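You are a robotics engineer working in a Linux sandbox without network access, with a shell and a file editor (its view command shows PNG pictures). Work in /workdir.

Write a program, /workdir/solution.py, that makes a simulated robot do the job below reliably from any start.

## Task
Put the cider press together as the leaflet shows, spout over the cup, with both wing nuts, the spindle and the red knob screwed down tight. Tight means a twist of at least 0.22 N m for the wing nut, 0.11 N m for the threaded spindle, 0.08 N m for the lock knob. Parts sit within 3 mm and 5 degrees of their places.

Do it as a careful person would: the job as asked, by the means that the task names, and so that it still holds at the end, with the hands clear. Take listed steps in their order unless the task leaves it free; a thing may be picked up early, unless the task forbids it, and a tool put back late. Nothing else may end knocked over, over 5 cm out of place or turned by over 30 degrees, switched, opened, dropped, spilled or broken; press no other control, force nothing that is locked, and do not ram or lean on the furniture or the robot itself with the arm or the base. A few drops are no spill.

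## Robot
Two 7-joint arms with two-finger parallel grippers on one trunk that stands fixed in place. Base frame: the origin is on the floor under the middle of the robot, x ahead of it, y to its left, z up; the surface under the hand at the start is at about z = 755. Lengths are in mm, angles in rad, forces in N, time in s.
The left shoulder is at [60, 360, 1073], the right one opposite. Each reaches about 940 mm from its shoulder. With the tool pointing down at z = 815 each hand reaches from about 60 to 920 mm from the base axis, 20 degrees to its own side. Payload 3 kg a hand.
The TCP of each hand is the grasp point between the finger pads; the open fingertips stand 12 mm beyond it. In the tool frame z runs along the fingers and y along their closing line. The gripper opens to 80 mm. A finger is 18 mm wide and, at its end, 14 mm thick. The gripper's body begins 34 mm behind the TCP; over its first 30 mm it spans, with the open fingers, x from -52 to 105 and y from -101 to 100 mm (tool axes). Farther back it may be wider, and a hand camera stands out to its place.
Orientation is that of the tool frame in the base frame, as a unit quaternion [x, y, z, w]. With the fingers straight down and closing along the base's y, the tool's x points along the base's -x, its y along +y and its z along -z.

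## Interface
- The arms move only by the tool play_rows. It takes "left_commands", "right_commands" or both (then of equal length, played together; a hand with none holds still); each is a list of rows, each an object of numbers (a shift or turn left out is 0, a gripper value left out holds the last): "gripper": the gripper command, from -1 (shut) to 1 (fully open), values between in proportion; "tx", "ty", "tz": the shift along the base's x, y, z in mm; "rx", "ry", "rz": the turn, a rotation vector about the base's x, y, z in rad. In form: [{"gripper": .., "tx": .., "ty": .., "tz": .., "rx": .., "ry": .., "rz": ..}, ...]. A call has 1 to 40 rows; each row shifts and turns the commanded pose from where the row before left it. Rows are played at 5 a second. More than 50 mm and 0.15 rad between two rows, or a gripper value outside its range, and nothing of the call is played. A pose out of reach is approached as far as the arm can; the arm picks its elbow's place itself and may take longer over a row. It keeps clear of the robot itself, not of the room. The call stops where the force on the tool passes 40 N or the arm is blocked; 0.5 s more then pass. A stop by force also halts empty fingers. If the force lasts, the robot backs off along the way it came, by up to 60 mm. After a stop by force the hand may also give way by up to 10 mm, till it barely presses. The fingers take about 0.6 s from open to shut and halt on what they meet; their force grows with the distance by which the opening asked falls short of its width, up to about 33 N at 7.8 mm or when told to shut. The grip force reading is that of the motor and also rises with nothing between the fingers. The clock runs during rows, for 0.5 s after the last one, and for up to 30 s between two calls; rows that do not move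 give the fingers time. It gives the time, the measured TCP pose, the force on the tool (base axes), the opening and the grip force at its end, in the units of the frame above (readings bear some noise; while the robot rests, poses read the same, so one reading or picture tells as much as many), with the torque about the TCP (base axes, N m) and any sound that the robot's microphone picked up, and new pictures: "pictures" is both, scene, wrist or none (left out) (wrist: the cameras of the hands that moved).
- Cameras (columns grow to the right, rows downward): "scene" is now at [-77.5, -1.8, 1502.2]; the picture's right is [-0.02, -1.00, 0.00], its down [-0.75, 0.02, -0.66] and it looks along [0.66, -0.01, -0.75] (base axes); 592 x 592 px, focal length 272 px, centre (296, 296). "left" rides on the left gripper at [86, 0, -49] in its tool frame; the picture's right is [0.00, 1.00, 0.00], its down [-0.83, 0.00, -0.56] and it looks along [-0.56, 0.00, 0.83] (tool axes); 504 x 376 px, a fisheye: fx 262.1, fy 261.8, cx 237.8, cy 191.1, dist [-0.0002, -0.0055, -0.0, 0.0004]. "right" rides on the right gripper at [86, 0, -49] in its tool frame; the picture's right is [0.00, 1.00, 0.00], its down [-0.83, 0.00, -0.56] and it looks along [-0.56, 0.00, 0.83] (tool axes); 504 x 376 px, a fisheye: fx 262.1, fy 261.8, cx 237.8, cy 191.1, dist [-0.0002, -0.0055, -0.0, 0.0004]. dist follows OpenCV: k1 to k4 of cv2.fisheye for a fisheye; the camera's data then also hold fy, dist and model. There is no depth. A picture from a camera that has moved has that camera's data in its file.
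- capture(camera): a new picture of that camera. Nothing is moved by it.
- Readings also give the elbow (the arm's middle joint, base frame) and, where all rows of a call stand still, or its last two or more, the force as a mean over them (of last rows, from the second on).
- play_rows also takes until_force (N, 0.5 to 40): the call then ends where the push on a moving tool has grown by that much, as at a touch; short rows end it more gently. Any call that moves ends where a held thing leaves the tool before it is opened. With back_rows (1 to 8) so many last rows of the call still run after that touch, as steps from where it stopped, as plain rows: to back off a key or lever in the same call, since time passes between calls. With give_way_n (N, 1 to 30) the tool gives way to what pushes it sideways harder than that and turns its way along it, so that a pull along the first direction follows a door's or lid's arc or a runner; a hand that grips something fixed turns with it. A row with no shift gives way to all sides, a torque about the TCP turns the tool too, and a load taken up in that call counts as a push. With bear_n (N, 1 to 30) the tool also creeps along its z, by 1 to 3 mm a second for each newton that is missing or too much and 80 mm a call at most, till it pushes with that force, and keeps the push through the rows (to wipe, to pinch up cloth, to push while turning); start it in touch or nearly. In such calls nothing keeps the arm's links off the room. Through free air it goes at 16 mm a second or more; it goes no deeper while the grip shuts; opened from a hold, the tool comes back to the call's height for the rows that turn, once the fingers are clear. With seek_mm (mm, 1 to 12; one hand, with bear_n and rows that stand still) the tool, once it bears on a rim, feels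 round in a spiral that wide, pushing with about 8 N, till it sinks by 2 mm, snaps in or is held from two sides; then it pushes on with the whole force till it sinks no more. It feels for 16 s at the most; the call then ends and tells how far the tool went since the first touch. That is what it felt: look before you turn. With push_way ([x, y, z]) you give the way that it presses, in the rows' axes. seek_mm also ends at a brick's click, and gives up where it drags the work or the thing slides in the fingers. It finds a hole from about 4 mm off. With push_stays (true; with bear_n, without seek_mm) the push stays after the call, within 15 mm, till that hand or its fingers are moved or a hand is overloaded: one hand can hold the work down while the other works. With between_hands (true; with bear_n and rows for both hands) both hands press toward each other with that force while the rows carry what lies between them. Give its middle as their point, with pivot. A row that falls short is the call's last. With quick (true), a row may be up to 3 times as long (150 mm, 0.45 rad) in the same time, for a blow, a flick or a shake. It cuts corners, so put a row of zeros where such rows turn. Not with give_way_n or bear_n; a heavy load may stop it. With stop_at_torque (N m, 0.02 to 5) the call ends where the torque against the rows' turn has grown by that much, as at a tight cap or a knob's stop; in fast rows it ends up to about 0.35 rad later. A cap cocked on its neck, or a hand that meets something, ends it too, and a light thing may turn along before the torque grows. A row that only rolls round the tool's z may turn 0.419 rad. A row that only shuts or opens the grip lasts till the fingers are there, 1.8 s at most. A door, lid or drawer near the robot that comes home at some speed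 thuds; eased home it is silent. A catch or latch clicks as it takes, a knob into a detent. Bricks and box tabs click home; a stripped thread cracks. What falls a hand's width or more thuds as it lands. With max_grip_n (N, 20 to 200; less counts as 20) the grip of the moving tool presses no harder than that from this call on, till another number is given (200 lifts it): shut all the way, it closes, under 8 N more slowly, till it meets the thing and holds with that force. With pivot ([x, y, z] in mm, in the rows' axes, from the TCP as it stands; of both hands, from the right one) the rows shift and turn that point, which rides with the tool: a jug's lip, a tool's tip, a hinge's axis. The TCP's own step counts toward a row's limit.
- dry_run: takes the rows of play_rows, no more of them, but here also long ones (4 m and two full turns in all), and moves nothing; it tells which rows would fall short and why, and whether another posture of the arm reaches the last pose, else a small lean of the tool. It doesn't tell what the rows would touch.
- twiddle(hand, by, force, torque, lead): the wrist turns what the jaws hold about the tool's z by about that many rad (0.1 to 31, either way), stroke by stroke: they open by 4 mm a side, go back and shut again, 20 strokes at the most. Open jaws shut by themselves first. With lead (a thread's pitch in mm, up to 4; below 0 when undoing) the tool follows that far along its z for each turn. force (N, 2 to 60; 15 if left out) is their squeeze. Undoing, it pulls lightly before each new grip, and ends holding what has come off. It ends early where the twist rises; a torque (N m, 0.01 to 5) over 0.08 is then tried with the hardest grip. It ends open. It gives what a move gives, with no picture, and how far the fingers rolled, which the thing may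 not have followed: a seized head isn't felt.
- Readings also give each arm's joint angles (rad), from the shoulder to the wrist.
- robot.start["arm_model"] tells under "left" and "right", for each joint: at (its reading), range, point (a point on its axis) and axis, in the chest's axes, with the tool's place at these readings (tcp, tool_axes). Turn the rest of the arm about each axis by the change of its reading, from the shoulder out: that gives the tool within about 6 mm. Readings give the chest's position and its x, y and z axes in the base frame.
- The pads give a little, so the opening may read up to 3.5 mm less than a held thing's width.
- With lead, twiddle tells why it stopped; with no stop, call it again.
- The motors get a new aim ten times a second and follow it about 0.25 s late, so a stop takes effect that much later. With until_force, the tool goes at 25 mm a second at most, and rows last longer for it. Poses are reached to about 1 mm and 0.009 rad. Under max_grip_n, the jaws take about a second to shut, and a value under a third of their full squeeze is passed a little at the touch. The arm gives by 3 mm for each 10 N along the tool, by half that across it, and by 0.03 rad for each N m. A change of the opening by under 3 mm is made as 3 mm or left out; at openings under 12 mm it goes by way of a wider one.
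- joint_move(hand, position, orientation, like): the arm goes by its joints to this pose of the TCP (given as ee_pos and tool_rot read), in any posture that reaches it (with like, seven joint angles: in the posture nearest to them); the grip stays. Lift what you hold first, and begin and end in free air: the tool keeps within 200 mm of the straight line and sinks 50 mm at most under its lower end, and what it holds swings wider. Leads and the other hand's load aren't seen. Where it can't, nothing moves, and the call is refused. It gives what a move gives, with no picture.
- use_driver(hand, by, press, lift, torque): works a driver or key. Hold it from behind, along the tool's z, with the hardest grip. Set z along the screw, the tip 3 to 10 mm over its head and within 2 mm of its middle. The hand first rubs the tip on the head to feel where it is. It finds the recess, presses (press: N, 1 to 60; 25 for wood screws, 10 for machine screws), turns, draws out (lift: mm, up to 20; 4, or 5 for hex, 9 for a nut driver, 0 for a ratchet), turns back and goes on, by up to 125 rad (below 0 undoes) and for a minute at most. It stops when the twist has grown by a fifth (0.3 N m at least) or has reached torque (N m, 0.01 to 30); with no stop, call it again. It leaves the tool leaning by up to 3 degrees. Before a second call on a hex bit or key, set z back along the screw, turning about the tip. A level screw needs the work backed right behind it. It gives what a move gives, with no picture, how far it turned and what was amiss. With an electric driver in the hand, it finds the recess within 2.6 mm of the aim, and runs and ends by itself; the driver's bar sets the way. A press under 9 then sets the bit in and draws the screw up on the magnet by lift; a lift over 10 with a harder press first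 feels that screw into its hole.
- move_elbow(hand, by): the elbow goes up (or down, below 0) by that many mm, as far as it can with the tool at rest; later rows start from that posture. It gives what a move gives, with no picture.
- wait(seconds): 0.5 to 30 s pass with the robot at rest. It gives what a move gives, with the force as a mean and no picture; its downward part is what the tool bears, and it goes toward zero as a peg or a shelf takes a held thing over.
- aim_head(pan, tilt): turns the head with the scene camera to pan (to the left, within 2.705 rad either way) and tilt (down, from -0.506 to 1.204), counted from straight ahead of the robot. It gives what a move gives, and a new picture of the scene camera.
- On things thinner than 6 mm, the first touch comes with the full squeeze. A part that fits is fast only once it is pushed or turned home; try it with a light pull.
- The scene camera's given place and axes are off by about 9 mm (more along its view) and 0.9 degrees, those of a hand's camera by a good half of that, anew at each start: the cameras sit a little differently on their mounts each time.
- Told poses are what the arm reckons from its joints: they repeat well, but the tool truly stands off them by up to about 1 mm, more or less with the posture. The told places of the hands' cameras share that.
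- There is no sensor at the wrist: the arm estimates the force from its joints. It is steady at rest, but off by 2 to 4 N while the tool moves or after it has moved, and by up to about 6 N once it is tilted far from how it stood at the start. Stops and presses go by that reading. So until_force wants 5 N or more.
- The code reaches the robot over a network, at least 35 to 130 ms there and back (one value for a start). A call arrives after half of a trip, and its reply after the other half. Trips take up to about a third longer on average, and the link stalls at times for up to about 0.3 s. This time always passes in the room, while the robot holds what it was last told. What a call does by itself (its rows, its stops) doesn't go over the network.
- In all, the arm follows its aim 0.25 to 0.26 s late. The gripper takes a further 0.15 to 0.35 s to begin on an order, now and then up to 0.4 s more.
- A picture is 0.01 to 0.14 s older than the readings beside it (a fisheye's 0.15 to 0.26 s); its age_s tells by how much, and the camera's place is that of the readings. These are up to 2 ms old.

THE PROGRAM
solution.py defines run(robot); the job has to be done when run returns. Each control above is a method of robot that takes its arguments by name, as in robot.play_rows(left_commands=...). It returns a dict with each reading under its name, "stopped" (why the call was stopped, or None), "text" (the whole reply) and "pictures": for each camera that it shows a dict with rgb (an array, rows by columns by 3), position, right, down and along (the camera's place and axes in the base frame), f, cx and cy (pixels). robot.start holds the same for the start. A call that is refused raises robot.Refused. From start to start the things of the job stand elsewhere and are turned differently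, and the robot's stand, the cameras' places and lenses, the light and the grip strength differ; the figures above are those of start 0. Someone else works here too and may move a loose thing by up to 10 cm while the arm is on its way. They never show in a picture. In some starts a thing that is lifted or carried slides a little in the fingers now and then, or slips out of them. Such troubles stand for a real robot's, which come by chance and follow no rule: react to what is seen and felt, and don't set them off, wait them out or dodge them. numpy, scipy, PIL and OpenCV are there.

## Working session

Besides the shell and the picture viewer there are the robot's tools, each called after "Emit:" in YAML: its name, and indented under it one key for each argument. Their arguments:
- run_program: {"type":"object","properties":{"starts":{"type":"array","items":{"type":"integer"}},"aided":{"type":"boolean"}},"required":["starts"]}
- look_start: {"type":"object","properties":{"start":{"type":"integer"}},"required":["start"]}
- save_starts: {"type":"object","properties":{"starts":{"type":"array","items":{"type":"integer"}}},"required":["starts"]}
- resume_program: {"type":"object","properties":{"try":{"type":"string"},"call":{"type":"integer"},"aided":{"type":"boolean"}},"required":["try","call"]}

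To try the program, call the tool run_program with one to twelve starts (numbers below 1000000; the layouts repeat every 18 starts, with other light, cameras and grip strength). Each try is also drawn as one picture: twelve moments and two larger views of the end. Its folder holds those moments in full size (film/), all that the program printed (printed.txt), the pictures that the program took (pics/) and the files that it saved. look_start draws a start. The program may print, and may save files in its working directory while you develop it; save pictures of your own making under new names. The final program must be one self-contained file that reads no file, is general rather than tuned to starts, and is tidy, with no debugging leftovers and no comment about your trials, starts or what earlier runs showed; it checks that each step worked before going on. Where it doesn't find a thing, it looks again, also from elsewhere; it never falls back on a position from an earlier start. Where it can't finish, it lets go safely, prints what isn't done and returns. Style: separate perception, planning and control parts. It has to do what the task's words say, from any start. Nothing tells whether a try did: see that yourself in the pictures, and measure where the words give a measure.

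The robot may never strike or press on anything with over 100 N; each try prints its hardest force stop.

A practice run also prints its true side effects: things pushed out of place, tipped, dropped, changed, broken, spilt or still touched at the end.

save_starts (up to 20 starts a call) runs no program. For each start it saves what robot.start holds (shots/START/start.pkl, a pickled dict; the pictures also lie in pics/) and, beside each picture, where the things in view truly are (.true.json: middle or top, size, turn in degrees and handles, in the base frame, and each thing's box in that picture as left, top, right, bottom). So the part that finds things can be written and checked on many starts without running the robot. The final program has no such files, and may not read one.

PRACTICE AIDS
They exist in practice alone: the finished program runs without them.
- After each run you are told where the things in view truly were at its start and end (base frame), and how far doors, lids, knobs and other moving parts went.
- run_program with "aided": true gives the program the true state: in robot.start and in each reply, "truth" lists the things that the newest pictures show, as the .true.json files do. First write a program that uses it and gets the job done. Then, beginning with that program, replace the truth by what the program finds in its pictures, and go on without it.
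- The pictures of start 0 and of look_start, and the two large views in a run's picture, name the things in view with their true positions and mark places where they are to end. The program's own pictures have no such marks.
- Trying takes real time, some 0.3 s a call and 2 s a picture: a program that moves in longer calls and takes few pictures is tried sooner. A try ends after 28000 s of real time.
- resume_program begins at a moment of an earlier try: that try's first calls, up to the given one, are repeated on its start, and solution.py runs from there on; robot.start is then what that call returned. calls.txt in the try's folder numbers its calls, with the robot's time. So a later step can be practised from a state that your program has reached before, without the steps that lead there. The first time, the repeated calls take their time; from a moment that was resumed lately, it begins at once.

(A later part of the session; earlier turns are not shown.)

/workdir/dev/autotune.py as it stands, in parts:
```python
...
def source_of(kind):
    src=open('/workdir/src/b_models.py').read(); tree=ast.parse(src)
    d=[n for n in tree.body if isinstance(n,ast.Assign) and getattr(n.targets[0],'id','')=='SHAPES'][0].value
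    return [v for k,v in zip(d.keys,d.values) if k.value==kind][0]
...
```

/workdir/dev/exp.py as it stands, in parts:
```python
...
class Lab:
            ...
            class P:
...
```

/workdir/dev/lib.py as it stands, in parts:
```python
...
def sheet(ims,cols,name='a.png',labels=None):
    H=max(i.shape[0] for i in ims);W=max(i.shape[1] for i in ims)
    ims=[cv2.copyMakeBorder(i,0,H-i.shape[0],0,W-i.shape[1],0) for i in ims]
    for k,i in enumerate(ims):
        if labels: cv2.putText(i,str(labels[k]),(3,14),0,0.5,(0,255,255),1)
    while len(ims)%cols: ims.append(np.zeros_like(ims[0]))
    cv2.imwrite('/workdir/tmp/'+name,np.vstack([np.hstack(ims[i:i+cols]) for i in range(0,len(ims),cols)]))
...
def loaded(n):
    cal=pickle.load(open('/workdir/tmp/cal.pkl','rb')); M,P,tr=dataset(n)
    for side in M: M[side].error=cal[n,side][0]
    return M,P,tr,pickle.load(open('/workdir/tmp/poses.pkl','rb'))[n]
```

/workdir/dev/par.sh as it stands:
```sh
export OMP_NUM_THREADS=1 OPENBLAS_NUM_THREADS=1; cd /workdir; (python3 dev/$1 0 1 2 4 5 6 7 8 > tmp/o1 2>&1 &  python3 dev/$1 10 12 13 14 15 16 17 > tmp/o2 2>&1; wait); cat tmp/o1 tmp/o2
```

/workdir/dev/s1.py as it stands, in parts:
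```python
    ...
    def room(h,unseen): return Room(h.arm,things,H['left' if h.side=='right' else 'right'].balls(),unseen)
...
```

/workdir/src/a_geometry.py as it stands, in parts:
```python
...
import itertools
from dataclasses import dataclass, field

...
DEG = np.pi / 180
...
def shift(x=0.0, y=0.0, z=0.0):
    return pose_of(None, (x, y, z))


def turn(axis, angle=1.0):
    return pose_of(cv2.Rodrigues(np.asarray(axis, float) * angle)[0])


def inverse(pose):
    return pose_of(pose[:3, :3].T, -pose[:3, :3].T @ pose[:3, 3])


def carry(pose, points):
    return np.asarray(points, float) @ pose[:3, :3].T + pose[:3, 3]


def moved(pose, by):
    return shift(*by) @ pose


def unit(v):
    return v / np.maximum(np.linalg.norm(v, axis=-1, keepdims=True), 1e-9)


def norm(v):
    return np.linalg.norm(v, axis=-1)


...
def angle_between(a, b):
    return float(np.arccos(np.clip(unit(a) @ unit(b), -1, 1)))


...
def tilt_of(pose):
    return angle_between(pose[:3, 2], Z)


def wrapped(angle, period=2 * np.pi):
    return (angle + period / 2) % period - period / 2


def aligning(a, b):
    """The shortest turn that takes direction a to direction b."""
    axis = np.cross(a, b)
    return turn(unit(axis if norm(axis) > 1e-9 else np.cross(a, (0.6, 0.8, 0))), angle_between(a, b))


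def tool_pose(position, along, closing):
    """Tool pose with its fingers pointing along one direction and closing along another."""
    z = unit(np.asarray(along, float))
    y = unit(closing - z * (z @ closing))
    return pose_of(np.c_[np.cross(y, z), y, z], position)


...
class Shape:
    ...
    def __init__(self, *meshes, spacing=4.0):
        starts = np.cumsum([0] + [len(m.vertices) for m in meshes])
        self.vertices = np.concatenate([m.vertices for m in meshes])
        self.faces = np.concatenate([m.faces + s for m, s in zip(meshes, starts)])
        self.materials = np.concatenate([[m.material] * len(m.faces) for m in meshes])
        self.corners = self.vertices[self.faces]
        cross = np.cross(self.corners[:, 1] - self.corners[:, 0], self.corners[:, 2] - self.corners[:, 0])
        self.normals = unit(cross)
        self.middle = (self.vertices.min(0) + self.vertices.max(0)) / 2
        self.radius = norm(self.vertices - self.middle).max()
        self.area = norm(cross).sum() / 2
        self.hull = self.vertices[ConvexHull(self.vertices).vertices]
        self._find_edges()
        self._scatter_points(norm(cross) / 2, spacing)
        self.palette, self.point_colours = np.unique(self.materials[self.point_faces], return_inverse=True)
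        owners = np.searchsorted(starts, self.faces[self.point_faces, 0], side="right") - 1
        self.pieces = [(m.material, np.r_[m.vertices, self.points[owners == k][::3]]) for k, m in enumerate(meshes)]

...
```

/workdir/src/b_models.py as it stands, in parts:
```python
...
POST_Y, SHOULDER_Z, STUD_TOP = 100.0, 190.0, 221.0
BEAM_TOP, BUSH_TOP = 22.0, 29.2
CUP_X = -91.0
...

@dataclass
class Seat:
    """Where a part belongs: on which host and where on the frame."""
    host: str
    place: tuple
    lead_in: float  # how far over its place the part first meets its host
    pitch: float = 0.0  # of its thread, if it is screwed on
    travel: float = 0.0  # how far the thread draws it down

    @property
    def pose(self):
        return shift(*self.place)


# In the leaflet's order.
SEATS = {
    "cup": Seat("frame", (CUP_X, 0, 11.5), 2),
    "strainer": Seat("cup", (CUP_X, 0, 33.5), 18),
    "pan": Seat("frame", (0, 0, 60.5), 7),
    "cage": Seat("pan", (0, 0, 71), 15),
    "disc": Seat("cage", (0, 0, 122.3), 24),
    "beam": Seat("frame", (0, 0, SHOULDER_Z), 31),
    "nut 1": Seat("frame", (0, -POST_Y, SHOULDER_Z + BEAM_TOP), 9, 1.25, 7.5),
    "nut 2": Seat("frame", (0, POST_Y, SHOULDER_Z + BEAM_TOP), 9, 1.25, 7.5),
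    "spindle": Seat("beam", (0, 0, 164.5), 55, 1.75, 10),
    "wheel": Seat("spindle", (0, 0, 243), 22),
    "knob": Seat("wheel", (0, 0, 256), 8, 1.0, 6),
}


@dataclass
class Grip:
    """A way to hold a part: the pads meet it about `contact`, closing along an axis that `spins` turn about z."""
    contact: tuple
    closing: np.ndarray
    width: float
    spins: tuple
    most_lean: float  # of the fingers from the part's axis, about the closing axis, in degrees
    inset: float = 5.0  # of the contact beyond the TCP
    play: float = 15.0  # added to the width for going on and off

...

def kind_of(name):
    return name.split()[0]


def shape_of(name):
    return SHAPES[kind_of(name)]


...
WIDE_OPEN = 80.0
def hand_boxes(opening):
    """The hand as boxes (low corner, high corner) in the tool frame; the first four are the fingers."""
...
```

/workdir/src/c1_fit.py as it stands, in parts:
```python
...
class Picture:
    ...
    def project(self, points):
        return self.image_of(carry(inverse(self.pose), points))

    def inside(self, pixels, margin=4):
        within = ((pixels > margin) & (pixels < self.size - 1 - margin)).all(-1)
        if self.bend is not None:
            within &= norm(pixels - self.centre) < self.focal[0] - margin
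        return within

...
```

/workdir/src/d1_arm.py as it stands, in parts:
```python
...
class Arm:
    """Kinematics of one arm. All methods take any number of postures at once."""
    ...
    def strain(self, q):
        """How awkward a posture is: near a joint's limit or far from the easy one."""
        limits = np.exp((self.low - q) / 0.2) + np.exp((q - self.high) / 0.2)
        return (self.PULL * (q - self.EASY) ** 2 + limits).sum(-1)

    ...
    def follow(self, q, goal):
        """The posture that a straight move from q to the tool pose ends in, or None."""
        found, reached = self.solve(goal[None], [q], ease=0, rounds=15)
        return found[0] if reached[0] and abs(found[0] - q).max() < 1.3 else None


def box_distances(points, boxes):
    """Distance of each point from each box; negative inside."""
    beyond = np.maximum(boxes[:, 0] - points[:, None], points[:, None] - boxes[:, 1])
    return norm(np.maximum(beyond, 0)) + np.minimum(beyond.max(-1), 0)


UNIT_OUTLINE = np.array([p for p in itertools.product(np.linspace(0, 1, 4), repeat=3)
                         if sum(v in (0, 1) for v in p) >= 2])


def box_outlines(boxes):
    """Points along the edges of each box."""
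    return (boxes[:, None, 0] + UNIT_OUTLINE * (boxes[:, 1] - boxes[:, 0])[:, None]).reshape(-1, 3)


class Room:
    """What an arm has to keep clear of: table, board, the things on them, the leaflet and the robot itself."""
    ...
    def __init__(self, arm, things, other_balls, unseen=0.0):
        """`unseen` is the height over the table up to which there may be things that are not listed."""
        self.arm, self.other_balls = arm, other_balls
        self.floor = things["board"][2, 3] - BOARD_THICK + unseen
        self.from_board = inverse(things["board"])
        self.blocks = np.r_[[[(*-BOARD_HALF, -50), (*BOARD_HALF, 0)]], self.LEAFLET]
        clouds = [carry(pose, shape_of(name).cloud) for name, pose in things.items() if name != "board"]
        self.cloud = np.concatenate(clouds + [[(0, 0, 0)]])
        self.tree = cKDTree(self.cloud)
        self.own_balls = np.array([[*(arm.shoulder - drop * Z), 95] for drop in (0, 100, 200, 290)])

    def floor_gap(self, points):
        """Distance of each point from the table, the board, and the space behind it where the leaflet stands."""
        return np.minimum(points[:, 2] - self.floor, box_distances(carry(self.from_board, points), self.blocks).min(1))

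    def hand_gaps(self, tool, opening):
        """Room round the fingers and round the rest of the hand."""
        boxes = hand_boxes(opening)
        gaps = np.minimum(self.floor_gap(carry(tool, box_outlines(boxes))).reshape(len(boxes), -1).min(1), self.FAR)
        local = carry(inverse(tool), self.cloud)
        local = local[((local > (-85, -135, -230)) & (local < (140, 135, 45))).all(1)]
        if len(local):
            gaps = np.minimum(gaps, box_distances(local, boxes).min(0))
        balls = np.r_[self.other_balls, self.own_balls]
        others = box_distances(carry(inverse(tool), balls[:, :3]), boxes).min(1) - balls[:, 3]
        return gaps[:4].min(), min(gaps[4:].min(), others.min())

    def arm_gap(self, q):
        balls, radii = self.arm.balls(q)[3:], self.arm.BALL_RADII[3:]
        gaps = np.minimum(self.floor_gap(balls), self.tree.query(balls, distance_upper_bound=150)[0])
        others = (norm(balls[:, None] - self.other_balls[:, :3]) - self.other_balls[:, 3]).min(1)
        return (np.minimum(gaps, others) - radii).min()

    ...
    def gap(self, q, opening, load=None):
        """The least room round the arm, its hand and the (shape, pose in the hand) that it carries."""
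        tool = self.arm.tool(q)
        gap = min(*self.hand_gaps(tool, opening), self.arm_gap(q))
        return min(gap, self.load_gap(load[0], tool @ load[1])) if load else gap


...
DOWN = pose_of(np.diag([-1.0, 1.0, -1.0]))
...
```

```bash
cd /workdir && python3 - <<'E'
import re
p='src/b_models.py'; s=open(p).read()
a=s.index('\n\n@dataclass\nclass Seat'); b=s.index('def kind_of')
s=s[:a]+'''
@dataclass
class Seat:
    """Where a part belongs on its host."""
    host: str
    place: tuple
    lead_in: float  # how far the part slides in after it has first met the press
    period: float = 0.0  # of the turns about z at which it fits (0: at any)
    pitch: float = 0.0  # of its thread, if it is screwed on
    travel: float = 0.0  # how far the thread then draws it down


# In the leaflet's order.
SEATS = {
    "cup": Seat("frame", (CUP_X, 0, 11.5), 2),
    "strainer": Seat("cup", (0, 0, 22), 18),
    "pan": Seat("frame", (0, 0, 60.5), 7, period=2 * np.pi),
    "cage": Seat("pan", (0, 0, 10.5), 15),
    "disc": Seat("cage", (0, 0, 51.3), 24),
    "beam": Seat("frame", (0, 0, SHOULDER_Z), 31, period=np.pi),
    "nut 1": Seat("frame", (0, -POST_Y, SHOULDER_Z + BEAM_TOP), 1.5, pitch=1.25, travel=7.5),
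    "nut 2": Seat("frame", (0, POST_Y, SHOULDER_Z + BEAM_TOP), 1.5, pitch=1.25, travel=7.5),
    "spindle": Seat("beam", (0, 0, -25.5), 45, pitch=1.75, travel=10),
    "wheel": Seat("beam", (0, 0, 53), 21),
    "knob": Seat("beam", (0, 0, 66), 2, pitch=1.0, travel=6),
}


@dataclass
class Grip:
    """A way to hold a part: the pads meet it about `contact`, closing along an axis that `spins` turn about z."""
    contact: tuple
    closing: np.ndarray
    width: float
    spins: tuple  # in degrees, as are the next two
    give: float  # how far a spin may be altered to make the closing axis level
    most_lean: int  # of the fingers from the part's axis, about the closing axis
    inset: float = 5.0  # of the contact beyond the TCP
    play: float = 15.0  # added to the width for going on and off


ROUND = tuple(range(0, 180, 15))
GRIPS = {
    "frame": Grip((CUP_X - 4, 0, 6), Y, 66.5, (0,), 0, 30, 5, 13),
    "cup": Grip((0, 0, 26), Y, 50, ROUND, 90, 90),
    "strainer": Grip((0, 0, 22.5), Y, 55.4, ROUND, 90, 90, 6),
    "pan": Grip((58, 0, 19), X, 4.5, (0, 20, -20, 70, -70, 90, -90, 110, -110, 118, -118, 153, -153), 0, 20, 5, 18),
    "cage": Grip((42, 0, 63), X, 7.5, tuple(range(0, 360, 15)), 90, 30, 4, 19),
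    "disc": Grip((0, 0, 27), Y, 25.6, ROUND, 90, 70),
    "beam": Grip((0, 0, 11), X, 35.8, (0,), 0, 40, 3),
    "nut": Grip((0, 0, 14.5), X, 40.5, (0,), 35, 120, 4, 11),
    "spindle": Grip((0, 0, 69), Y, 26, ROUND, 90, 110, 3),
    "wheel": Grip((17.5, 0, 6), X, 60.6, (0, 120, 240), 0, 20, 7, 10),
    "knob": Grip((0, 0, 19.5), Y, 29.8, ROUND, 90, 110, 4),
}


@dataclass
class Turning:
    """How the fingers screw a part down from above."""
    height: float  # of the TCP over the part's underside
    width: float
    opening: float  # for turning back
    stroke: float
    twist: float  # by which the torque reading grows when the part is tight, in N m


TURNINGS = {
    "nut": Turning(16, 16, 50, np.pi, 0.55),
    "spindle": Turning(75, 26, 36, 4.6, 0.17),
    "knob": Turning(23, 29.8, 40, 4.6, 0.17),
}


'''+s[b:]
open(p,'w').write(s)

p='src/a_geometry.py'; s=open(p).read()
s=s.replace('''        starts = np.cumsum([0] + [len(m.vertices) for m in meshes])
''','''        self.meshes = meshes
        starts = np.cumsum([0] + [len(m.vertices) for m in meshes])
''')
s=s.replace('''def tool_pose(''','''def righted(pose, about=(0, 0, 0)):
    """The pose turned upright about a point of its own."""
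    upright = aligning(pose[:3, 2], Z) @ pose
    return moved(upright, carry(pose, about) - carry(upright, about))


def tool_pose(''')
open(p,'w').write(s)

p='src/d1_arm.py'; s=open(p).read()
a=s.index('    def hand_gaps'); b=s.index('    def arm_gap')
s=s[:a]+'''    def tip_gap(self, tool, opening):
        """Distance of the fingertips from the table and the board."""
        return self.floor_gap(carry(tool, box_outlines(hand_boxes(opening)[:2]))).min()

    def hand_gaps(self, tool, opening):
        """Room round the fingers and round the rest of the hand, leaving aside the floor under the fingertips."""
        boxes = hand_boxes(opening)
        gaps = np.minimum(self.floor_gap(carry(tool, box_outlines(boxes))).reshape(len(boxes), -1).min(1), self.FAR)
        gaps[:2] = self.FAR
        local = carry(inverse(tool), self.cloud[self.tree.query_ball_point(carry(tool, (20, 0, -70)), 175)])
        if len(local):
            gaps = np.minimum(gaps, box_distances(local, boxes).min(0))
        balls = np.r_[self.other_balls, self.own_balls]
        others = box_distances(carry(inverse(tool), balls[:, :3]), boxes).min(1) - balls[:, 3]
        return gaps[:4].min(), min(gaps[4:].min(), others.min())

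'''+s[b:]
s=s.replace("gap = min(*self.hand_gaps(tool, opening), self.arm_gap(q))","gap = min(*self.hand_gaps(tool, opening), self.tip_gap(tool, opening), self.arm_gap(q))")
open(p,'w').write(s)
E
cat > src/d2_grasp.py <<'E'


# ======================================================================================
# Planning: grasps, and where and how a held part is set down
# ======================================================================================

APPROACH, HOVER, RETREAT = 70.0, 24.0, 55.0


@dataclass
class Grasp:
    """A way to take a part; grasps with the same `style` hold it alike."""
    tool: np.ndarray
    width: float
    opening: float
    cost: float
    style: tuple
    posture: np.ndarray = None  # at the beginning of the approach
    lift: float = 0.0


@dataclass
class Setting:
    """A way to set a held part down."""
    part: np.ndarray
    posture: np.ndarray  # while the part hovers over its place
    cost: float


def pinched(shape, in_tool, opening, depth=11.5):
    """The points of a shape that lie between the pads, in the tool frame."""
    points = carry(in_tool, shape.cloud)
    return points[(abs(points[:, :2]) < (9, opening / 2)).all(1) & (points[:, 2] > -6) & (points[:, 2] < depth)]


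def width_of(points):
    return np.ptp(points[:, 1]) if len(points) else 0.0


def crowding(gaps):
    """The cost of the room that is left round the fingers and round the hand."""
    fingers, hand = gaps
    return np.inf if fingers < 1.2 or hand < 4 else 5 / fingers + 20 / hand


def off_the_floor(room, tool, opening):
    return moved(tool, max(0.3 - room.tip_gap(tool, opening), 0) * Z)


def proper_grasps(room, name, pose):
    """The grasps that the part's grip allows as it lies."""
    grip, shape, up = GRIPS[kind_of(name)], shape_of(name), pose[2, :3]
    level = wrapped(np.arctan2(up[1], up[0]) - np.arctan2(grip.closing[0], -grip.closing[1]) * -1, np.pi)
    level = np.clip(level, -grip.give * DEG, grip.give * DEG) if norm(up[:2]) > 0.1 else 0.0
    leans = range(-grip.most_lean, grip.most_lean + 1, 10)
    for spin, lean, flip in itertools.product(grip.spins, leans, (0, 1)):
        pads = pose @ turn(Z, spin * DEG + level) @ tool_pose(grip.contact, -Z, grip.closing)
        tool = pads @ turn(Y, lean * DEG) @ turn(Z, flip * np.pi) @ shift(0, 0, -grip.inset)
        if abs(tool[2, 1]) > 0.2 or tool[2, 2] > -0.55:
            continue
        for play, cramp in ((grip.play, 0), (6, 2)):
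            opening = grip.width + play
            raised = off_the_floor(room, tool, opening)
            firm, edge = (width_of(pinched(shape, inverse(raised) @ pose, opening, depth)) for depth in (9, 11.8))
            if abs(edge - grip.width) < 3.5 and raised[2, 3] - tool[2, 3] < 6:
                cost = cramp + 3 * (edge - firm > 1.5) + 0.3 * (raised[2, 3] - tool[2, 3])
                cost += 6 * abs(tool[2, 1]) + 3 * (1 + tool[2, 2]) + 0.8 * abs(lean) / grip.most_lean
                style = (lean, flip, play, spin if kind_of(name) == "pan" else 0)
                yield Grasp(raised, edge, opening, cost, style)


def any_grasps(room, name, pose):
    """Pinches from above that can carry a part in whatever attitude it lies."""
    shape = shape_of(name)
    middle = carry(pose, shape.points.mean(0))
    top = carry(pose, shape.hull)[:, 2].max()
    aside = np.array([0, 0.2, -0.2, 0.45, -0.45]) * shape.radius
    for yaw, offset in itertools.product(np.arange(24) * 15 * DEG, aside):
        tool = shift(*middle[:2], max(middle[2] + 4, top - 24)) @ turn(Z, yaw) @ DOWN @ shift(offset)
        points = pinched(shape, inverse(off_the_floor(room, tool, 0)) @ pose, 4 * shape.radius)
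        width = width_of(points)
        if not 2 < width < WIDE_OPEN - 5:
            continue
        opening = min(width + 10, WIDE_OPEN)
        tool = off_the_floor(room, tool @ shift(0, points[:, 1].min() + width / 2), opening)
        points = pinched(shape, inverse(tool) @ pose, opening, 10)
        if abs(width_of(points) - width) < 1.5:
            near, far = (points[abs(points[:, 1] - end) < 1].mean(0) for end in (points[:, 1].min(), points[:, 1].max()))
            skew = angle_between(far - near, Y)
            if skew < 0.4:
                yield Grasp(tool, width, opening, 10 * skew + 0.15 * abs(offset), (yaw, offset))


def best_grasp(room, posture, name, pose, grasps, onward_cost):
    """The cheapest grasp that the arm can make, counting what it costs to go on with it; or None."""
    arm, grasps = room.arm, list(grasps)
    if not grasps:
        return None
    postures, strains = arm.postures([grasp.tool @ shift(0, 0, -APPROACH) for grasp in grasps], posture)
    costs = strains + [grasp.cost for grasp in grasps]
    lift = np.clip(room.floor + 85 - carry(pose, shape_of(name).hull)[:, 2].min(), 55, 90)
    best, onward = None, {}
    for k in np.argsort(costs)[:np.isfinite(costs).sum()]:
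        grasp, bound = grasps[k], best.cost if best else np.inf
        cost = costs[k] + onward.get(grasp.style, 0)
        if cost >= bound:
            continue
        gaps = [room.hand_gaps(grasp.tool @ shift(0, 0, -back), grasp.opening) for back in (0, 20, 45, APPROACH)]
        cost = costs[k] + crowding(np.min(gaps, axis=0))
        down = arm.follow(postures[k], grasp.tool) if cost < bound else None
        up = None if down is None else arm.follow(down, moved(grasp.tool, lift * Z))
        if up is None or min(room.arm_gap(q) for q in (postures[k], down, up)) < 10:
            continue
        if grasp.style not in onward:
            onward[grasp.style] = onward_cost(grasp)
        cost += onward[grasp.style] + 0.5 * arm.strain(down)
        if cost < bound:
            best = replace(grasp, cost=cost, posture=postures[k], lift=lift)
    return best


def seat_of(name, things):
    """The pose in which a part is let go, before any thread draws it down."""
    seat = SEATS[name]
    return things[seat.host] @ shift(*seat.place) @ shift(0, 0, seat.travel)


def seat_poses(name, things):
    return [seat_of(name, things) @ turn(Z, yaw) for yaw in np.arange(0, 6.28, SEATS[name].period or 15 * DEG)]


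def best_setting(room, poses, in_tool, opening, rise, posture=None):
    """The cheapest way to lower a held part into one of the poses from `rise` above it; or None."""
    arm = room.arm
    tools = [pose @ inverse(in_tool) for pose in poses]
    postures, costs = arm.postures([moved(tool, rise * Z) for tool in tools], posture)
    costs += [4 * max(-tool[2, 0], 0) for tool in tools]  # a low camera sees little of the place
    best = None
    for k in np.argsort(costs)[:np.isfinite(costs).sum()]:
        tool, bound = tools[k], best.cost if best else np.inf
        if costs[k] >= bound:
            break
        passed = [moved(tool, up * Z) for up in (0, rise / 2, rise)] + [tool @ shift(0, 0, -RETREAT)]
        cost = costs[k] + crowding(np.min([room.hand_gaps(pose, opening) for pose in passed], axis=0))
        down = arm.follow(postures[k], tool) if cost < bound and room.tip_gap(tool, opening) > -0.5 else None
        away = None if down is None else arm.follow(down, passed[-1])
        if away is not None and min(room.arm_gap(q) for q in (postures[k], down, away)) > 10:
            best = Setting(poses[k], postures[k], cost)
    return best


def resting_poses(room, name, pose, things, shoulders, count=6):
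    """Poses, on free spots of the board that both arms reach well, for a part in its present attitude."""
    shape, board = shape_of(name), things["board"]
    spots = carry(board, [(x, y, 0) for x in range(-100, 101, 20) for y in range(-360, 361, 20)])
    free = cKDTree(room.cloud[:, :2]).query(spots[:, :2])[0] - shape.radius
    stretch = np.max([norm(spots - shoulder) for shoulder in shoulders], axis=0)
    poses = []
    for spot in spots[np.argsort(0.1 * stretch - np.minimum(free, 45) + 100 * (free < 8))[:count]]:
        for yaw in np.arange(8) * 45 * DEG:
            turned = turn(Z, yaw) @ pose
            foot = np.r_[carry(turned, shape.middle)[:2], carry(turned, shape.hull)[:, 2].min()]
            poses.append(moved(turned, spot - foot))
    return poses


def turning_cost(arm, place):
    """How awkward it is for an arm to screw at a place, with its hand upright; infinite if it cannot."""
    return arm.postures([shift(*place) @ turn(Z, yaw) @ DOWN for yaw in np.arange(4) * 90 * DEG])[1].min()
E
sed -i 's/from dataclasses import dataclass, field/from dataclasses import dataclass, field, replace/' src/a_geometry.py
python3 - <<'E'
p='/workdir/src/d2_grasp.py'; s=open(p).read()
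s=s.replace("level = wrapped(np.arctan2(up[1], up[0]) - np.arctan2(grip.closing[0], -grip.closing[1]) * -1, np.pi)","level = wrapped(np.arctan2(up[1], up[0]) + np.pi / 2 - np.arctan2(grip.closing[1], grip.closing[0]), np.pi)")
open(p,'w').write(s)
E
cat > dev/p1.py <<'E'
import sys; sys.path.insert(0,'/workdir/dev')
from lib import *
for n in map(int,sys.argv[1:]):
    st=pickle.load(open(f'/workdir/shots/{n}/start.pkl','rb')); A={s:Arm(st,s) for s in('left','right')}
    T=pickle.load(open('/workdir/tmp/poses.pkl','rb'))[n]; T=dict(T); T['stands']=T['board']
    Q={s:A[s].postures(shift(380,520*g,1130)@DOWN)[0][0] for s,g in(('left',1),('right',-1))}
    def balls(s):
        o='left' if s=='right' else 'right'; hand=carry(A[o].tool(Q[o]),[(0,-60,-70),(0,60,-70),(50,0,-50),(0,0,-30)])
        return np.r_[np.c_[A[o].balls(Q[o]),Arm.BALL_RADII],np.c_[hand,np.full(4,75.)]]
    F=T['frame']; sh=min((a.shoulder for a in A.values()),key=lambda s:norm(s-F[:3,3])); d=(sh-F[:3,3])*(1,1,0)
    pull=np.clip(norm(d)-745,0,46) if norm(d)>760 else 0
    line=[f'{n} d{norm(d):.0f} pull{pull:.0f}']
    if pull:
        for s in A:
            r=Room(A[s],T,balls(s)); g=best_grasp(r,Q[s],'frame',F,proper_grasps(r,'frame',F),lambda g:0)
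            if g: line.append(f'frame {s[0]} {g.cost:.1f} {g.style[:2]}')
        T['frame']=moved(F,pull*unit(d))
    t0=time.time()
    for name in SEATS:
        if name not in T: line.append(name+' missing'); T[name]=T[SEATS[name].host]@shift(*SEATS[name].place); continue
        rest={k:v for k,v in T.items() if k!=name}; res=[]; t=time.time()
        for s in A:
            r=Room(A[s],T,balls(s)); r2=Room(A[s],rest,balls(s))
            def onward(g):
                b=best_setting(r2,seat_poses(name,rest),inverse(g.tool)@T[name],g.opening,SEATS[name].lead_in+HOVER); return b.cost if b else np.inf
            g=best_grasp(r,Q[s],name,T[name],proper_grasps(r,name,T[name]),onward)
            if g: res.append((g.cost,s,g))
        if res:
            c,s,g=min(res,key=lambda x:x[0]); line.append(f'{name[:3]} {s[0]}{c:.0f} {g.style[0]}{"!" if g.style[2]==6 else ""}')
        else:
            r={s:Room(A[s],T,balls(s)) for s in A}
            line.append(f'{name.upper()} NONE '+str([(best_grasp(r[s],Q[s],name,T[name],f(r[s],name,T[name]),lambda g:0) is not None)+0 for s in A for f in(proper_grasps,any_grasps)]))
        T[name]=T[SEATS[name].host]@shift(*SEATS[name].place)
        if SEATS[name].pitch:
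            line[-1]+=' T%.1f'%min(turning_cost(A[s],carry(T[name],(0,0,TURNINGS[kind_of(name)].height+SEATS[name].travel+25))) for s in A)
    print('|'.join(line),'%.0fs'%(time.time()-t0),flush=True)
E
sh dev/par.sh p1.py
```

```text
Still running in the background as job /tmp/bash_jobs.1000/177637a5a9f8 (pid 4052).
```

```bash
cd /workdir && cat tmp/o1 tmp/o2; top -bn1 | head -12
```

```text
0 d518 pull0|cup l5 -10|str l5 -20|pan l7 0|cag l4 0|dis r7 0|bea r4 -10|nut l12 -70! T0.1|NUT 2 NONE [0, 0, 0, 1] T0.1|spindle missing|whe r6 -10|kno l6 -30 T0.0 149s
1 d684 pull0|cup l5 10|str l4 0|pan l8 0|cag l5 0|dis l6 -10|bea r5 0|nut r6 -80 T0.0|NUT 2 NONE [0, 1, 0, 1] T0.1|spi l7 -70 T0.0|whe r5 0|kno r4 10 T0.0 109s
2 d814 pull46|frame l 6.2 (-20, 0)|frame r 6.1 (-20, 0)|cup l5 0|str l4 0|pan l8 0|cag l5 0|dis l6 -10|BEAM NONE [0, 0, 0, 1]|nut r10 -70 T0.1|nut r10 -100 T0.2|spi r7 -40 T0.4|whe r6 0|kno r5 -60 T0.8 92s
4 d732 pull0|cup l5 -10|str l6 30|pan l9 0|cag l7 10|dis r7 -10|bea r5 0|NUT 1 NONE [0, 1, 0, 1] T0.1|nut r8 -90 T0.4|spi r15 100 T0.1|whe r6 0|kno r4 0 T0.1 106s
5 d810 pull46|frame l 6.3 (-20, 0)|frame r 6.4 (-20, 0)|cup l5 0|str l4 0|pan l8 0|cag l5 0|dis l5 0|BEAM NONE [0, 0, 0, 1]|nut r6 -80 T0.2|nut r6 -80 T0.1|SPINDLE NONE [0, 0, 0, 0] T0.3|whe r7 10|kno r4 20 T0.5 59s
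10 d792 pull46|frame l 6.0 (-20, 0)|frame r 6.4 (-20, 0)|cup l5 0|str l4 0|pan l8 0|cag l5 0|dis l6 0|BEAM NONE [0, 0, 0, 0]|nut r8 -20 T0.9|nut l11 -80! T0.1|spi r8 -80 T0.1|whe r8 20|kno r5 -20 T0.2 76s
12 d765 pull20|frame l 6.1 (-20, 0)|frame r 6.2 (-20, 0)|cup l5 0|str l5 30|pan l8 0|cag l4 0|dis l6 10|bea r6 0|NUT 1 NONE [0, 1, 0, 1] T0.1|NUT 2 NONE [0, 1, 0, 1] T0.1|SPINDLE NONE [0, 1, 0, 1] T0.1|whe r6 0|kno r4 -10 T0.2 103s
13 d765 pull20|frame l 6.4 (-20, 0)|frame r 6.5 (-20, 0)|cup l5 0|str l4 0|pan l8 0|cag l5 0|dis l5 0|bea r6 0|nut l7 -70 T0.1|NUT 2 NONE [0, 0, 0, 0] T0.1|spi r8 -60 T0.1|whe r6 0|kno r4 10 T0.2 94s
14 d703 pull0|cup l5 0|str l5 -30|pan l8 0|cag l4 0|dis l5 0|bea r5 0|nut r9 -100 T0.0|nut r10 -100 T0.1|SPINDLE NONE [0, 0, 0, 0] T0.1|whe r5 0|kno r4 10 T0.1 111s
15 d725 pull0|cup l5 0|str l5 40|pan l7 0|cag l4 0|dis l5 0|bea r5 0|nut r7 -80 T0.0|nut r7 -90 T0.0|spi r7 -70 T0.1|whe r5 0|kno r4 -10 T0.1 92s
16 d770 pull25|frame l 6.2 (-20, 0)|frame r 6.1 (-20, 0)|cup l5 0|str l5 -30|pan l7 0|cag l5 0|dis l5 0|bea r5 0|NUT 1 NONE [0, 0, 0, 0] T0.1|NUT 2 NONE [0, 0, 1, 1] T0.1|spi r8 100 T0.1|whe r6 0|kno r4 0 T0.2 91s
top - 20:45:50 up  2:45,  0 users,  load average: 2.08, 1.85, 1.40
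Tasks: 86 total, 3 running, 83 sleep, 0 d-sleep, 0 stopped, 0 zombie
%Cpu(s):100.0 us,  0.0 sy,  0.0 ni,  0.0 id,  0.0 wa,  0.0 hi,  0.0 si,  0.0 st 
MiB Mem :   3984.7 total,   3432.2 free,    497.7 used,    276.4 buff/cache     
MiB Swap:      0.0 total,      0.0 free,      0.0 used.   3487.0 avail Mem 

  PID USER      PR  NI    VIRT    RES    SHR S  %CPU  %MEM     TIME+ COMMAND
 4061 agent     20   0  440948 132028  51668 R  99.3   3.2   9:44.54 python3.13
 4062 agent     20   0  438512 129312  51384 R  99.3   3.2   9:44.45 python3.13
    1 root      10 -10   66048  13724   9996 S   0.0   0.3   0:24.07 process_a+
    2 root      20   0       0      0      0 S   0.0   0.0   0:00.00 kthreadd
    3 root      20   0       0      0      0 S   0.0   0.0   0:00.00 pool_work+
```

```bash
cd /workdir && kill -- -$(cat /tmp/bash_jobs.1000/177637a5a9f8/pid) 2>/dev/null; export OMP_NUM_THREADS=1 OPENBLAS_NUM_THREADS=1; timeout 300 python3 -m cProfile -s tottime dev/p1.py 5 2>&1 | head -30 | cut -c1-150
```

```text
5 d810 pull46|frame l 6.3 (-20, 0)|frame r 6.4 (-20, 0)|cup l5 0|str l4 0|pan l8 0|cag l5 0|dis l5 0|BEAM NONE [0, 0, 0, 1]|nut r6 -80 T0.2|nut r6 -80
         12210224 function calls (12195227 primitive calls) in 62.459 seconds

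   Ordered by: internal time

   ncalls  tottime  percall  cumtime  percall filename:lineno(function)
   473138   28.637    0.000   28.637    0.000 {method 'reduce' of 'numpy.ufunc' objects}
    54979   12.975    0.000   40.434    0.001 d1_arm.py:108(box_distances)
    15028    4.060    0.000   47.638    0.003 d1_arm.py:149(hand_gaps)
   120724    3.025    0.000    3.025    0.000 {built-in method numpy._core._multiarray_umath.c_einsum}
     1595    2.306    0.001   10.914    0.007 d1_arm.py:63(solve)
    30742    1.561    0.000    2.660    0.000 d1_arm.py:26(links)
    76205    1.254    0.000    8.734    0.000 _linalg.py:2623(norm)
   107758    0.965    0.000    0.988    0.000 a_geometry.py:43(carry)
    35660    0.509    0.000    1.359    0.000 numeric.py:1556(cross)
    28485    0.487    0.000    0.689    0.000 _linalg.py:382(solve)
    51248    0.486    0.000    0.650    0.000 _index_tricks_impl.py:344(__getitem__)
    28489    0.397    0.000    0.762    0.000 numeric.py:2373(isclose)
   214215    0.292    0.000    0.459    0.000 numeric.py:1420(normalize_axis_tuple)
   214984    0.282    0.000    0.386    0.000 _twodim_base_impl.py:176(eye)
    14188    0.250    0.000    0.891    0.000 d2_grasp.py:30(pinched)
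    30742    0.227    0.000    4.878    0.000 d1_arm.py:37(joints)
   107082    0.205    0.000    0.752    0.000 numeric.py:1482(moveaxis)
    28489    0.191    0.000    0.267    0.000 _linalg.py:2380(det)
       50    0.181    0.004    0.254    0.005 d1_arm.py:130(__init__)
   129636    0.168    0.000    0.168    0.000 {built-in method builtins.abs}
    47477    0.168    0.000    0.335    0.000 a_geometry.py:39(inverse)
    22808    0.166    0.000    0.179    0.000 d1_arm.py:118(box_outlines)
   244782    0.161    0.000    0.161    0.000 {built-in method numpy.array}
   127253    0.127    0.000    0.356    0.000 a_geometry.py:23(pose_of)
```

```bash
cd /workdir && python3 - <<'E'
p='src/d1_arm.py'; s=open(p).read()
a=s.index('def box_distances'); b=s.index('UNIT_OUTLINE =')
s=s[:a]+'''def box_distances(points, boxes):
    """Distance of each box (rows) from each point (columns); negative inside."""
    low, high = boxes.astype(np.float32).transpose(1, 2, 0)[..., None]
    points = np.ascontiguousarray(points.T, np.float32)[:, None]
    beyond = np.maximum(low - points, points - high)
    return np.sqrt((np.maximum(beyond, 0) ** 2).sum(0)) + np.minimum(beyond.max(0), 0)


'''+s[b:]
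s=s.replace("box_distances(carry(self.from_board, points), self.blocks).min(1))","box_distances(carry(self.from_board, points), self.blocks).min(0))")
a=s.index('        local = carry(inverse(tool), self.cloud[self.tree'); b=s.index('        return gaps[:4].min()')
s=s[:a]+'''        middle = carry(tool, (0, 0, -60))
        local = carry(inverse(tool), self.cloud[self.squares - 2 * self.cloud @ middle < 165 ** 2 - middle @ middle])
        local = local[local[:, 2] < 35]
        if len(local):
            gaps = np.minimum(gaps, box_distances(local, boxes).min(1))
        balls = np.r_[self.other_balls, self.own_balls]
        others = box_distances(carry(inverse(tool), balls[:, :3]), boxes).min(0) - balls[:, 3]
'''+s[b:]
s=s.replace("        self.tree = cKDTree(self.cloud)\n","        self.tree, self.squares = cKDTree(self.cloud), (self.cloud ** 2).sum(1)\n")
open(p,'w').write(s)

p='src/d2_grasp.py'; s=open(p).read()
a=s.index('def crowding'); b=s.index('def off_the_floor')
s=s[:a]+'''def crowding(room, tools, opening):
    """The cost of the room that is left round the fingers and round the hand, at the worst of these poses."""
    cost = 0
    for tool in tools:
        fingers, hand = room.hand_gaps(tool, opening)
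        if fingers < 1.2 or hand < 4:
            return np.inf
        cost = max(cost, 5 / fingers + 20 / hand)
    return cost


'''+s[b:]
a=s.index('        for play, cramp in'); b=s.index('def any_grasps')
s=s[:a]+'''        opening = grip.width + grip.play
        raised = off_the_floor(room, tool, opening)
        rise = raised[2, 3] - tool[2, 3]
        firm, edge = (width_of(pinched(shape, inverse(raised) @ pose, opening, depth)) for depth in (9, 11.8))
        if abs(edge - grip.width) < 3.5 and rise < 6:
            cost = 3 * (edge - firm > 1.5) + 0.3 * rise + 6 * abs(tool[2, 1]) + 3 * (1 + tool[2, 2])
            style = (lean, flip, spin if kind_of(name) == "pan" else 0)
            yield Grasp(raised, edge, opening, cost + 0.8 * abs(lean) / grip.most_lean, style)


'''+s[b:]
a=s.index('def best_grasp'); b=s.index('def seat_of')
s=s[:a]+'''def best_grasp(room, posture, name, pose, grasps, onward_cost, bound=np.inf):
    """The cheapest grasp under `bound` that the arm can make, counting what it costs to go on with it; or None."""
    arm, grasps = room.arm, list(grasps)
    postures, strains = arm.postures([grasp.tool @ shift(0, 0, -APPROACH) for grasp in grasps], posture)
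    costs = strains + [grasp.cost for grasp in grasps]
    lift = np.clip(room.floor + 85 - carry(pose, shape_of(name).hull)[:, 2].min(), 55, 90)
    best, onward = None, {}
    for k in np.argsort(costs):
        grasp = grasps[k]
        if costs[k] + onward.get(grasp.style, 0) + 1.5 >= bound:
            continue
        passed = [grasp.tool @ shift(0, 0, -back) for back in (0, 20, 45, APPROACH)]
        cost, opening = min((costs[k] + crowding(room, passed, opening), opening)
                            for opening in (grasp.opening, grasp.width + 5.5))
        down = arm.follow(postures[k], grasp.tool) if cost < bound else None
        up = None if down is None else arm.follow(down, moved(grasp.tool, lift * Z))
        if up is None or min(room.arm_gap(q) for q in (postures[k], down, up)) < 10:
            continue
        if grasp.style not in onward:
            onward[grasp.style] = onward_cost(grasp)
        cost += onward[grasp.style] + 0.5 * arm.strain(down)
        if cost < bound:
            best, bound = replace(grasp, opening=opening, cost=cost, posture=postures[k], lift=lift), cost
    return best


'''+s[b:]
s=s.replace('''    for k in np.argsort(costs)[:np.isfinite(costs).sum()]:
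        tool, bound = tools[k], best.cost if best else np.inf
        if costs[k] >= bound:''','''    for k in np.argsort(costs):
        tool, bound = tools[k], best.cost if best else np.inf
        if costs[k] + 0.5 >= bound:''')
s=s.replace("cost = costs[k] + crowding(np.min([room.hand_gaps(pose, opening) for pose in passed], axis=0))","cost = costs[k] + crowding(room, passed, opening)")
s=s.replace("        if away is not None and min(room.arm_gap(q) for q in (postures[k], down, away)) > 10:","        if away is not None and min(room.arm_gap(q) for q in (postures[k], down, away)) > 10:")
open(p,'w').write(s)
p='dev/p1.py'; s=open(p).read()
s=s.replace("for s in A:\n            r=Room(A[s],T,balls(s)); r2","for s in sorted(A,key=lambda s:norm(A[s].shoulder-T[name][:3,3])):\n            r=Room(A[s],T,balls(s)); r2")
s=s.replace("proper_grasps(r,name,T[name]),onward)","proper_grasps(r,name,T[name]),onward,min([x[0] for x in res],default=np.inf))").replace('g.style[2]==6','g.opening-g.width<6')
open(p,'w').write(s)
E
export OMP_NUM_THREADS=1 OPENBLAS_NUM_THREADS=1; timeout 300 python3 -m cProfile -s tottime dev/p1.py 5 2>&1 | head -16 | cut -c1-190
```

```text
5 d810 pull46|frame l 6.3 (-20, 0)|frame r 6.4 (-20, 0)|cup l5 0|str l4 0|pan l8 0!|cag l5 0|dis l5 0|BEAM NONE [0, 0, 0, 1]|nut r6 -80 T0.2|nut r6 -80 T0.1|SPINDLE NONE [0, 0, 0, 0] T0.3|wh
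         6929440 function calls (6912078 primitive calls) in 11.221 seconds

   Ordered by: internal time

   ncalls  tottime  percall  cumtime  percall filename:lineno(function)
    63634    1.884    0.000    1.884    0.000 {built-in method numpy._core._multiarray_umath.c_einsum}
      756    1.341    0.002    6.412    0.008 d1_arm.py:63(solve)
    16177    0.890    0.000    1.568    0.000 d1_arm.py:26(links)
     5389    0.726    0.000    1.991    0.000 d1_arm.py:151(hand_gaps)
    20887    0.618    0.000    0.822    0.000 d1_arm.py:108(box_distances)
   212849    0.616    0.000    0.616    0.000 {method 'reduce' of 'numpy.ufunc' objects}
    44933    0.391    0.000    0.400    0.000 a_geometry.py:43(carry)
    22265    0.318    0.000    0.861    0.000 numeric.py:1556(cross)
    15090    0.297    0.000    0.408    0.000 _linalg.py:382(solve)
    28214    0.249    0.000    0.342    0.000 _index_tricks_impl.py:344(__getitem__)
```

```bash
cd /workdir && cat > dev/p2.py <<'E'
import sys; sys.path.insert(0,'/workdir/dev')
from lib import *
from collections import Counter
for n,name in [(0,'nut 2'),(1,'nut 2'),(2,'beam'),(4,'nut 1'),(5,'spindle'),(10,'beam'),(12,'nut 1'),(12,'nut 2'),(12,'spindle'),(13,'nut 2'),(14,'spindle'),(16,'nut 1'),(16,'nut 2')]:
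    st=pickle.load(open(f'/workdir/shots/{n}/start.pkl','rb')); A=Arm(st,'right')
    T=dict(pickle.load(open('/workdir/tmp/poses.pkl','rb'))[n]); T['stands']=T['board']; P=T[name]
    r=Room(A,T,np.array([[0,900,0,1.]])); G=list(proper_grasps(r,name,P)); c=Counter()
    q,s=A.postures([g.tool@shift(0,0,-APPROACH) for g in G])
    for g,qq,ss in zip(G,q,s):
        f,h=r.hand_gaps(g.tool,g.width+5.5)
        c['fing' if f<1.2 else 'hand' if h<4 else 'reach' if ss==np.inf or A.follow(qq,g.tool) is None else 'ok']+=1
    near=sorted((round(cKDTree(carry(v,shape_of(k).cloud)).query(carry(P,shape_of(name).cloud))[0].min()),k) for k,v in T.items() if k not in(name,'board'))[0]
    print(n,name,'at',carry(P,shape_of(name).middle),'onboard',carry(inverse(T['board'])@P,shape_of(name).middle),'tilt %.0f roll %.0f'%(tilt_of(P)/DEG,np.arcsin(P[2,0])/DEG),'low %.1f'%(carry(P,shape_of(name).hull)[:,2].min()-755),dict(c),near)
E
python3 dev/p2.py
```

```text
0 nut 2 at [ 574.2  -367.69  764.59] onboard [ 157.77 -346.63   -1.31] tilt 86 roll -0 low 0.9 {} (18, 'beam')
1 nut 2 at [ 515.24 -183.53  764.98] onboard [-150.71  -61.08   -0.55] tilt 90 roll 21 low 1.5 {} (26, 'spindle')
2 beam at [ 870.6  -290.45  787.77] onboard [ 106.04 -269.43   22.78] tilt 1 roll 1 low 17.8 {'hand': 9, 'reach': 9} (35, 'wheel')
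4 nut 1 at [ 554.69 -237.63  764.1 ] onboard [-161.53 -117.3    -1.83] tilt 86 roll -1 low 0.4 {} (44, 'knob')
5 spindle at [ 764.89 -153.13  782.89] onboard [   0.66 -183.29   17.  ] tilt 99 roll 7 low 10.4 {'fing': 14} (0, 'stands')
10 beam at [ 870.04 -190.9   788.38] onboard [ 104.66 -270.93   23.12] tilt 0 roll 0 low 18.7 {'hand': 8, 'reach': 10} (35, 'wheel')
12 nut 1 at [574.29 -24.87 766.5 ] onboard [-140.69  -55.14    1.48] tilt 79 roll 24 low 1.6 {} (42, 'nut 2')
12 nut 2 at [ 555.27 -103.29  765.76] onboard [-159.76 -133.54    0.63] tilt 85 roll -1 low 1.9 {} (42, 'nut 1')
12 spindle at [ 662.9  -143.62  779.33] onboard [ -52.19 -173.95   14.38] tilt 82 roll -5 low 12.4 {'hand': 5, 'ok': 13} (16, 'stands')
13 nut 2 at [ 775.99 -131.78  776.56] onboard [  60.71 -162.52   10.74] tilt 88 roll 1 low 13.2 {'fing': 8, 'hand': 10} (14, 'spindle')
14 spindle at [ 717.35 -234.98  782.49] onboard [  52.93 -165.2    17.58] tilt 92 roll -8 low 13.3 {'fing': 16} (2, 'frame')
16 nut 1 at [ 754.13 -175.05  776.34] onboard [  38.82 -155.43   11.42] tilt 92 roll -17 low 13.3 {'fing': 18} (6, 'stands')
16 nut 2 at [ 680.19 -208.22  776.04] onboard [ -35.11 -188.62   11.03] tilt 87 roll 17 low 12.5 {'hand': 15, 'ok': 3} (22, 'stands')
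```

```bash
cd /workdir && cat > dev/p3.py <<'E'
import sys; sys.path.insert(0,'/workdir/dev')
from lib import *
ims=[];lab=[]
for n,name in [(5,'spindle'),(14,'spindle'),(13,'nut 2'),(16,'nut 1'),(12,'spindle'),(12,'nut 1')]:
    M,P,tr,T=loaded(n); c=carry(T[name],shape_of(name).middle)
    ps=sorted([p for p in P if p.inside(p.project(c),60)],key=lambda p:norm(p.eye-c))[:2]
    for p in ps:
        u=p.project(c).astype(int); x0,y0=np.maximum(u-85,0)
        im=cv2.resize(p.rgb[y0:y0+170,x0:x0+170,::-1],(340,340),interpolation=cv2.INTER_CUBIC); ims.append((255*(im/255.)**.75).astype(np.uint8)[::-1,::-1].copy()); lab.append(f'{n} {name}')
sheet(ims,4,labels=lab)
E
python3 dev/p3.py
```

```text
(no output)
```

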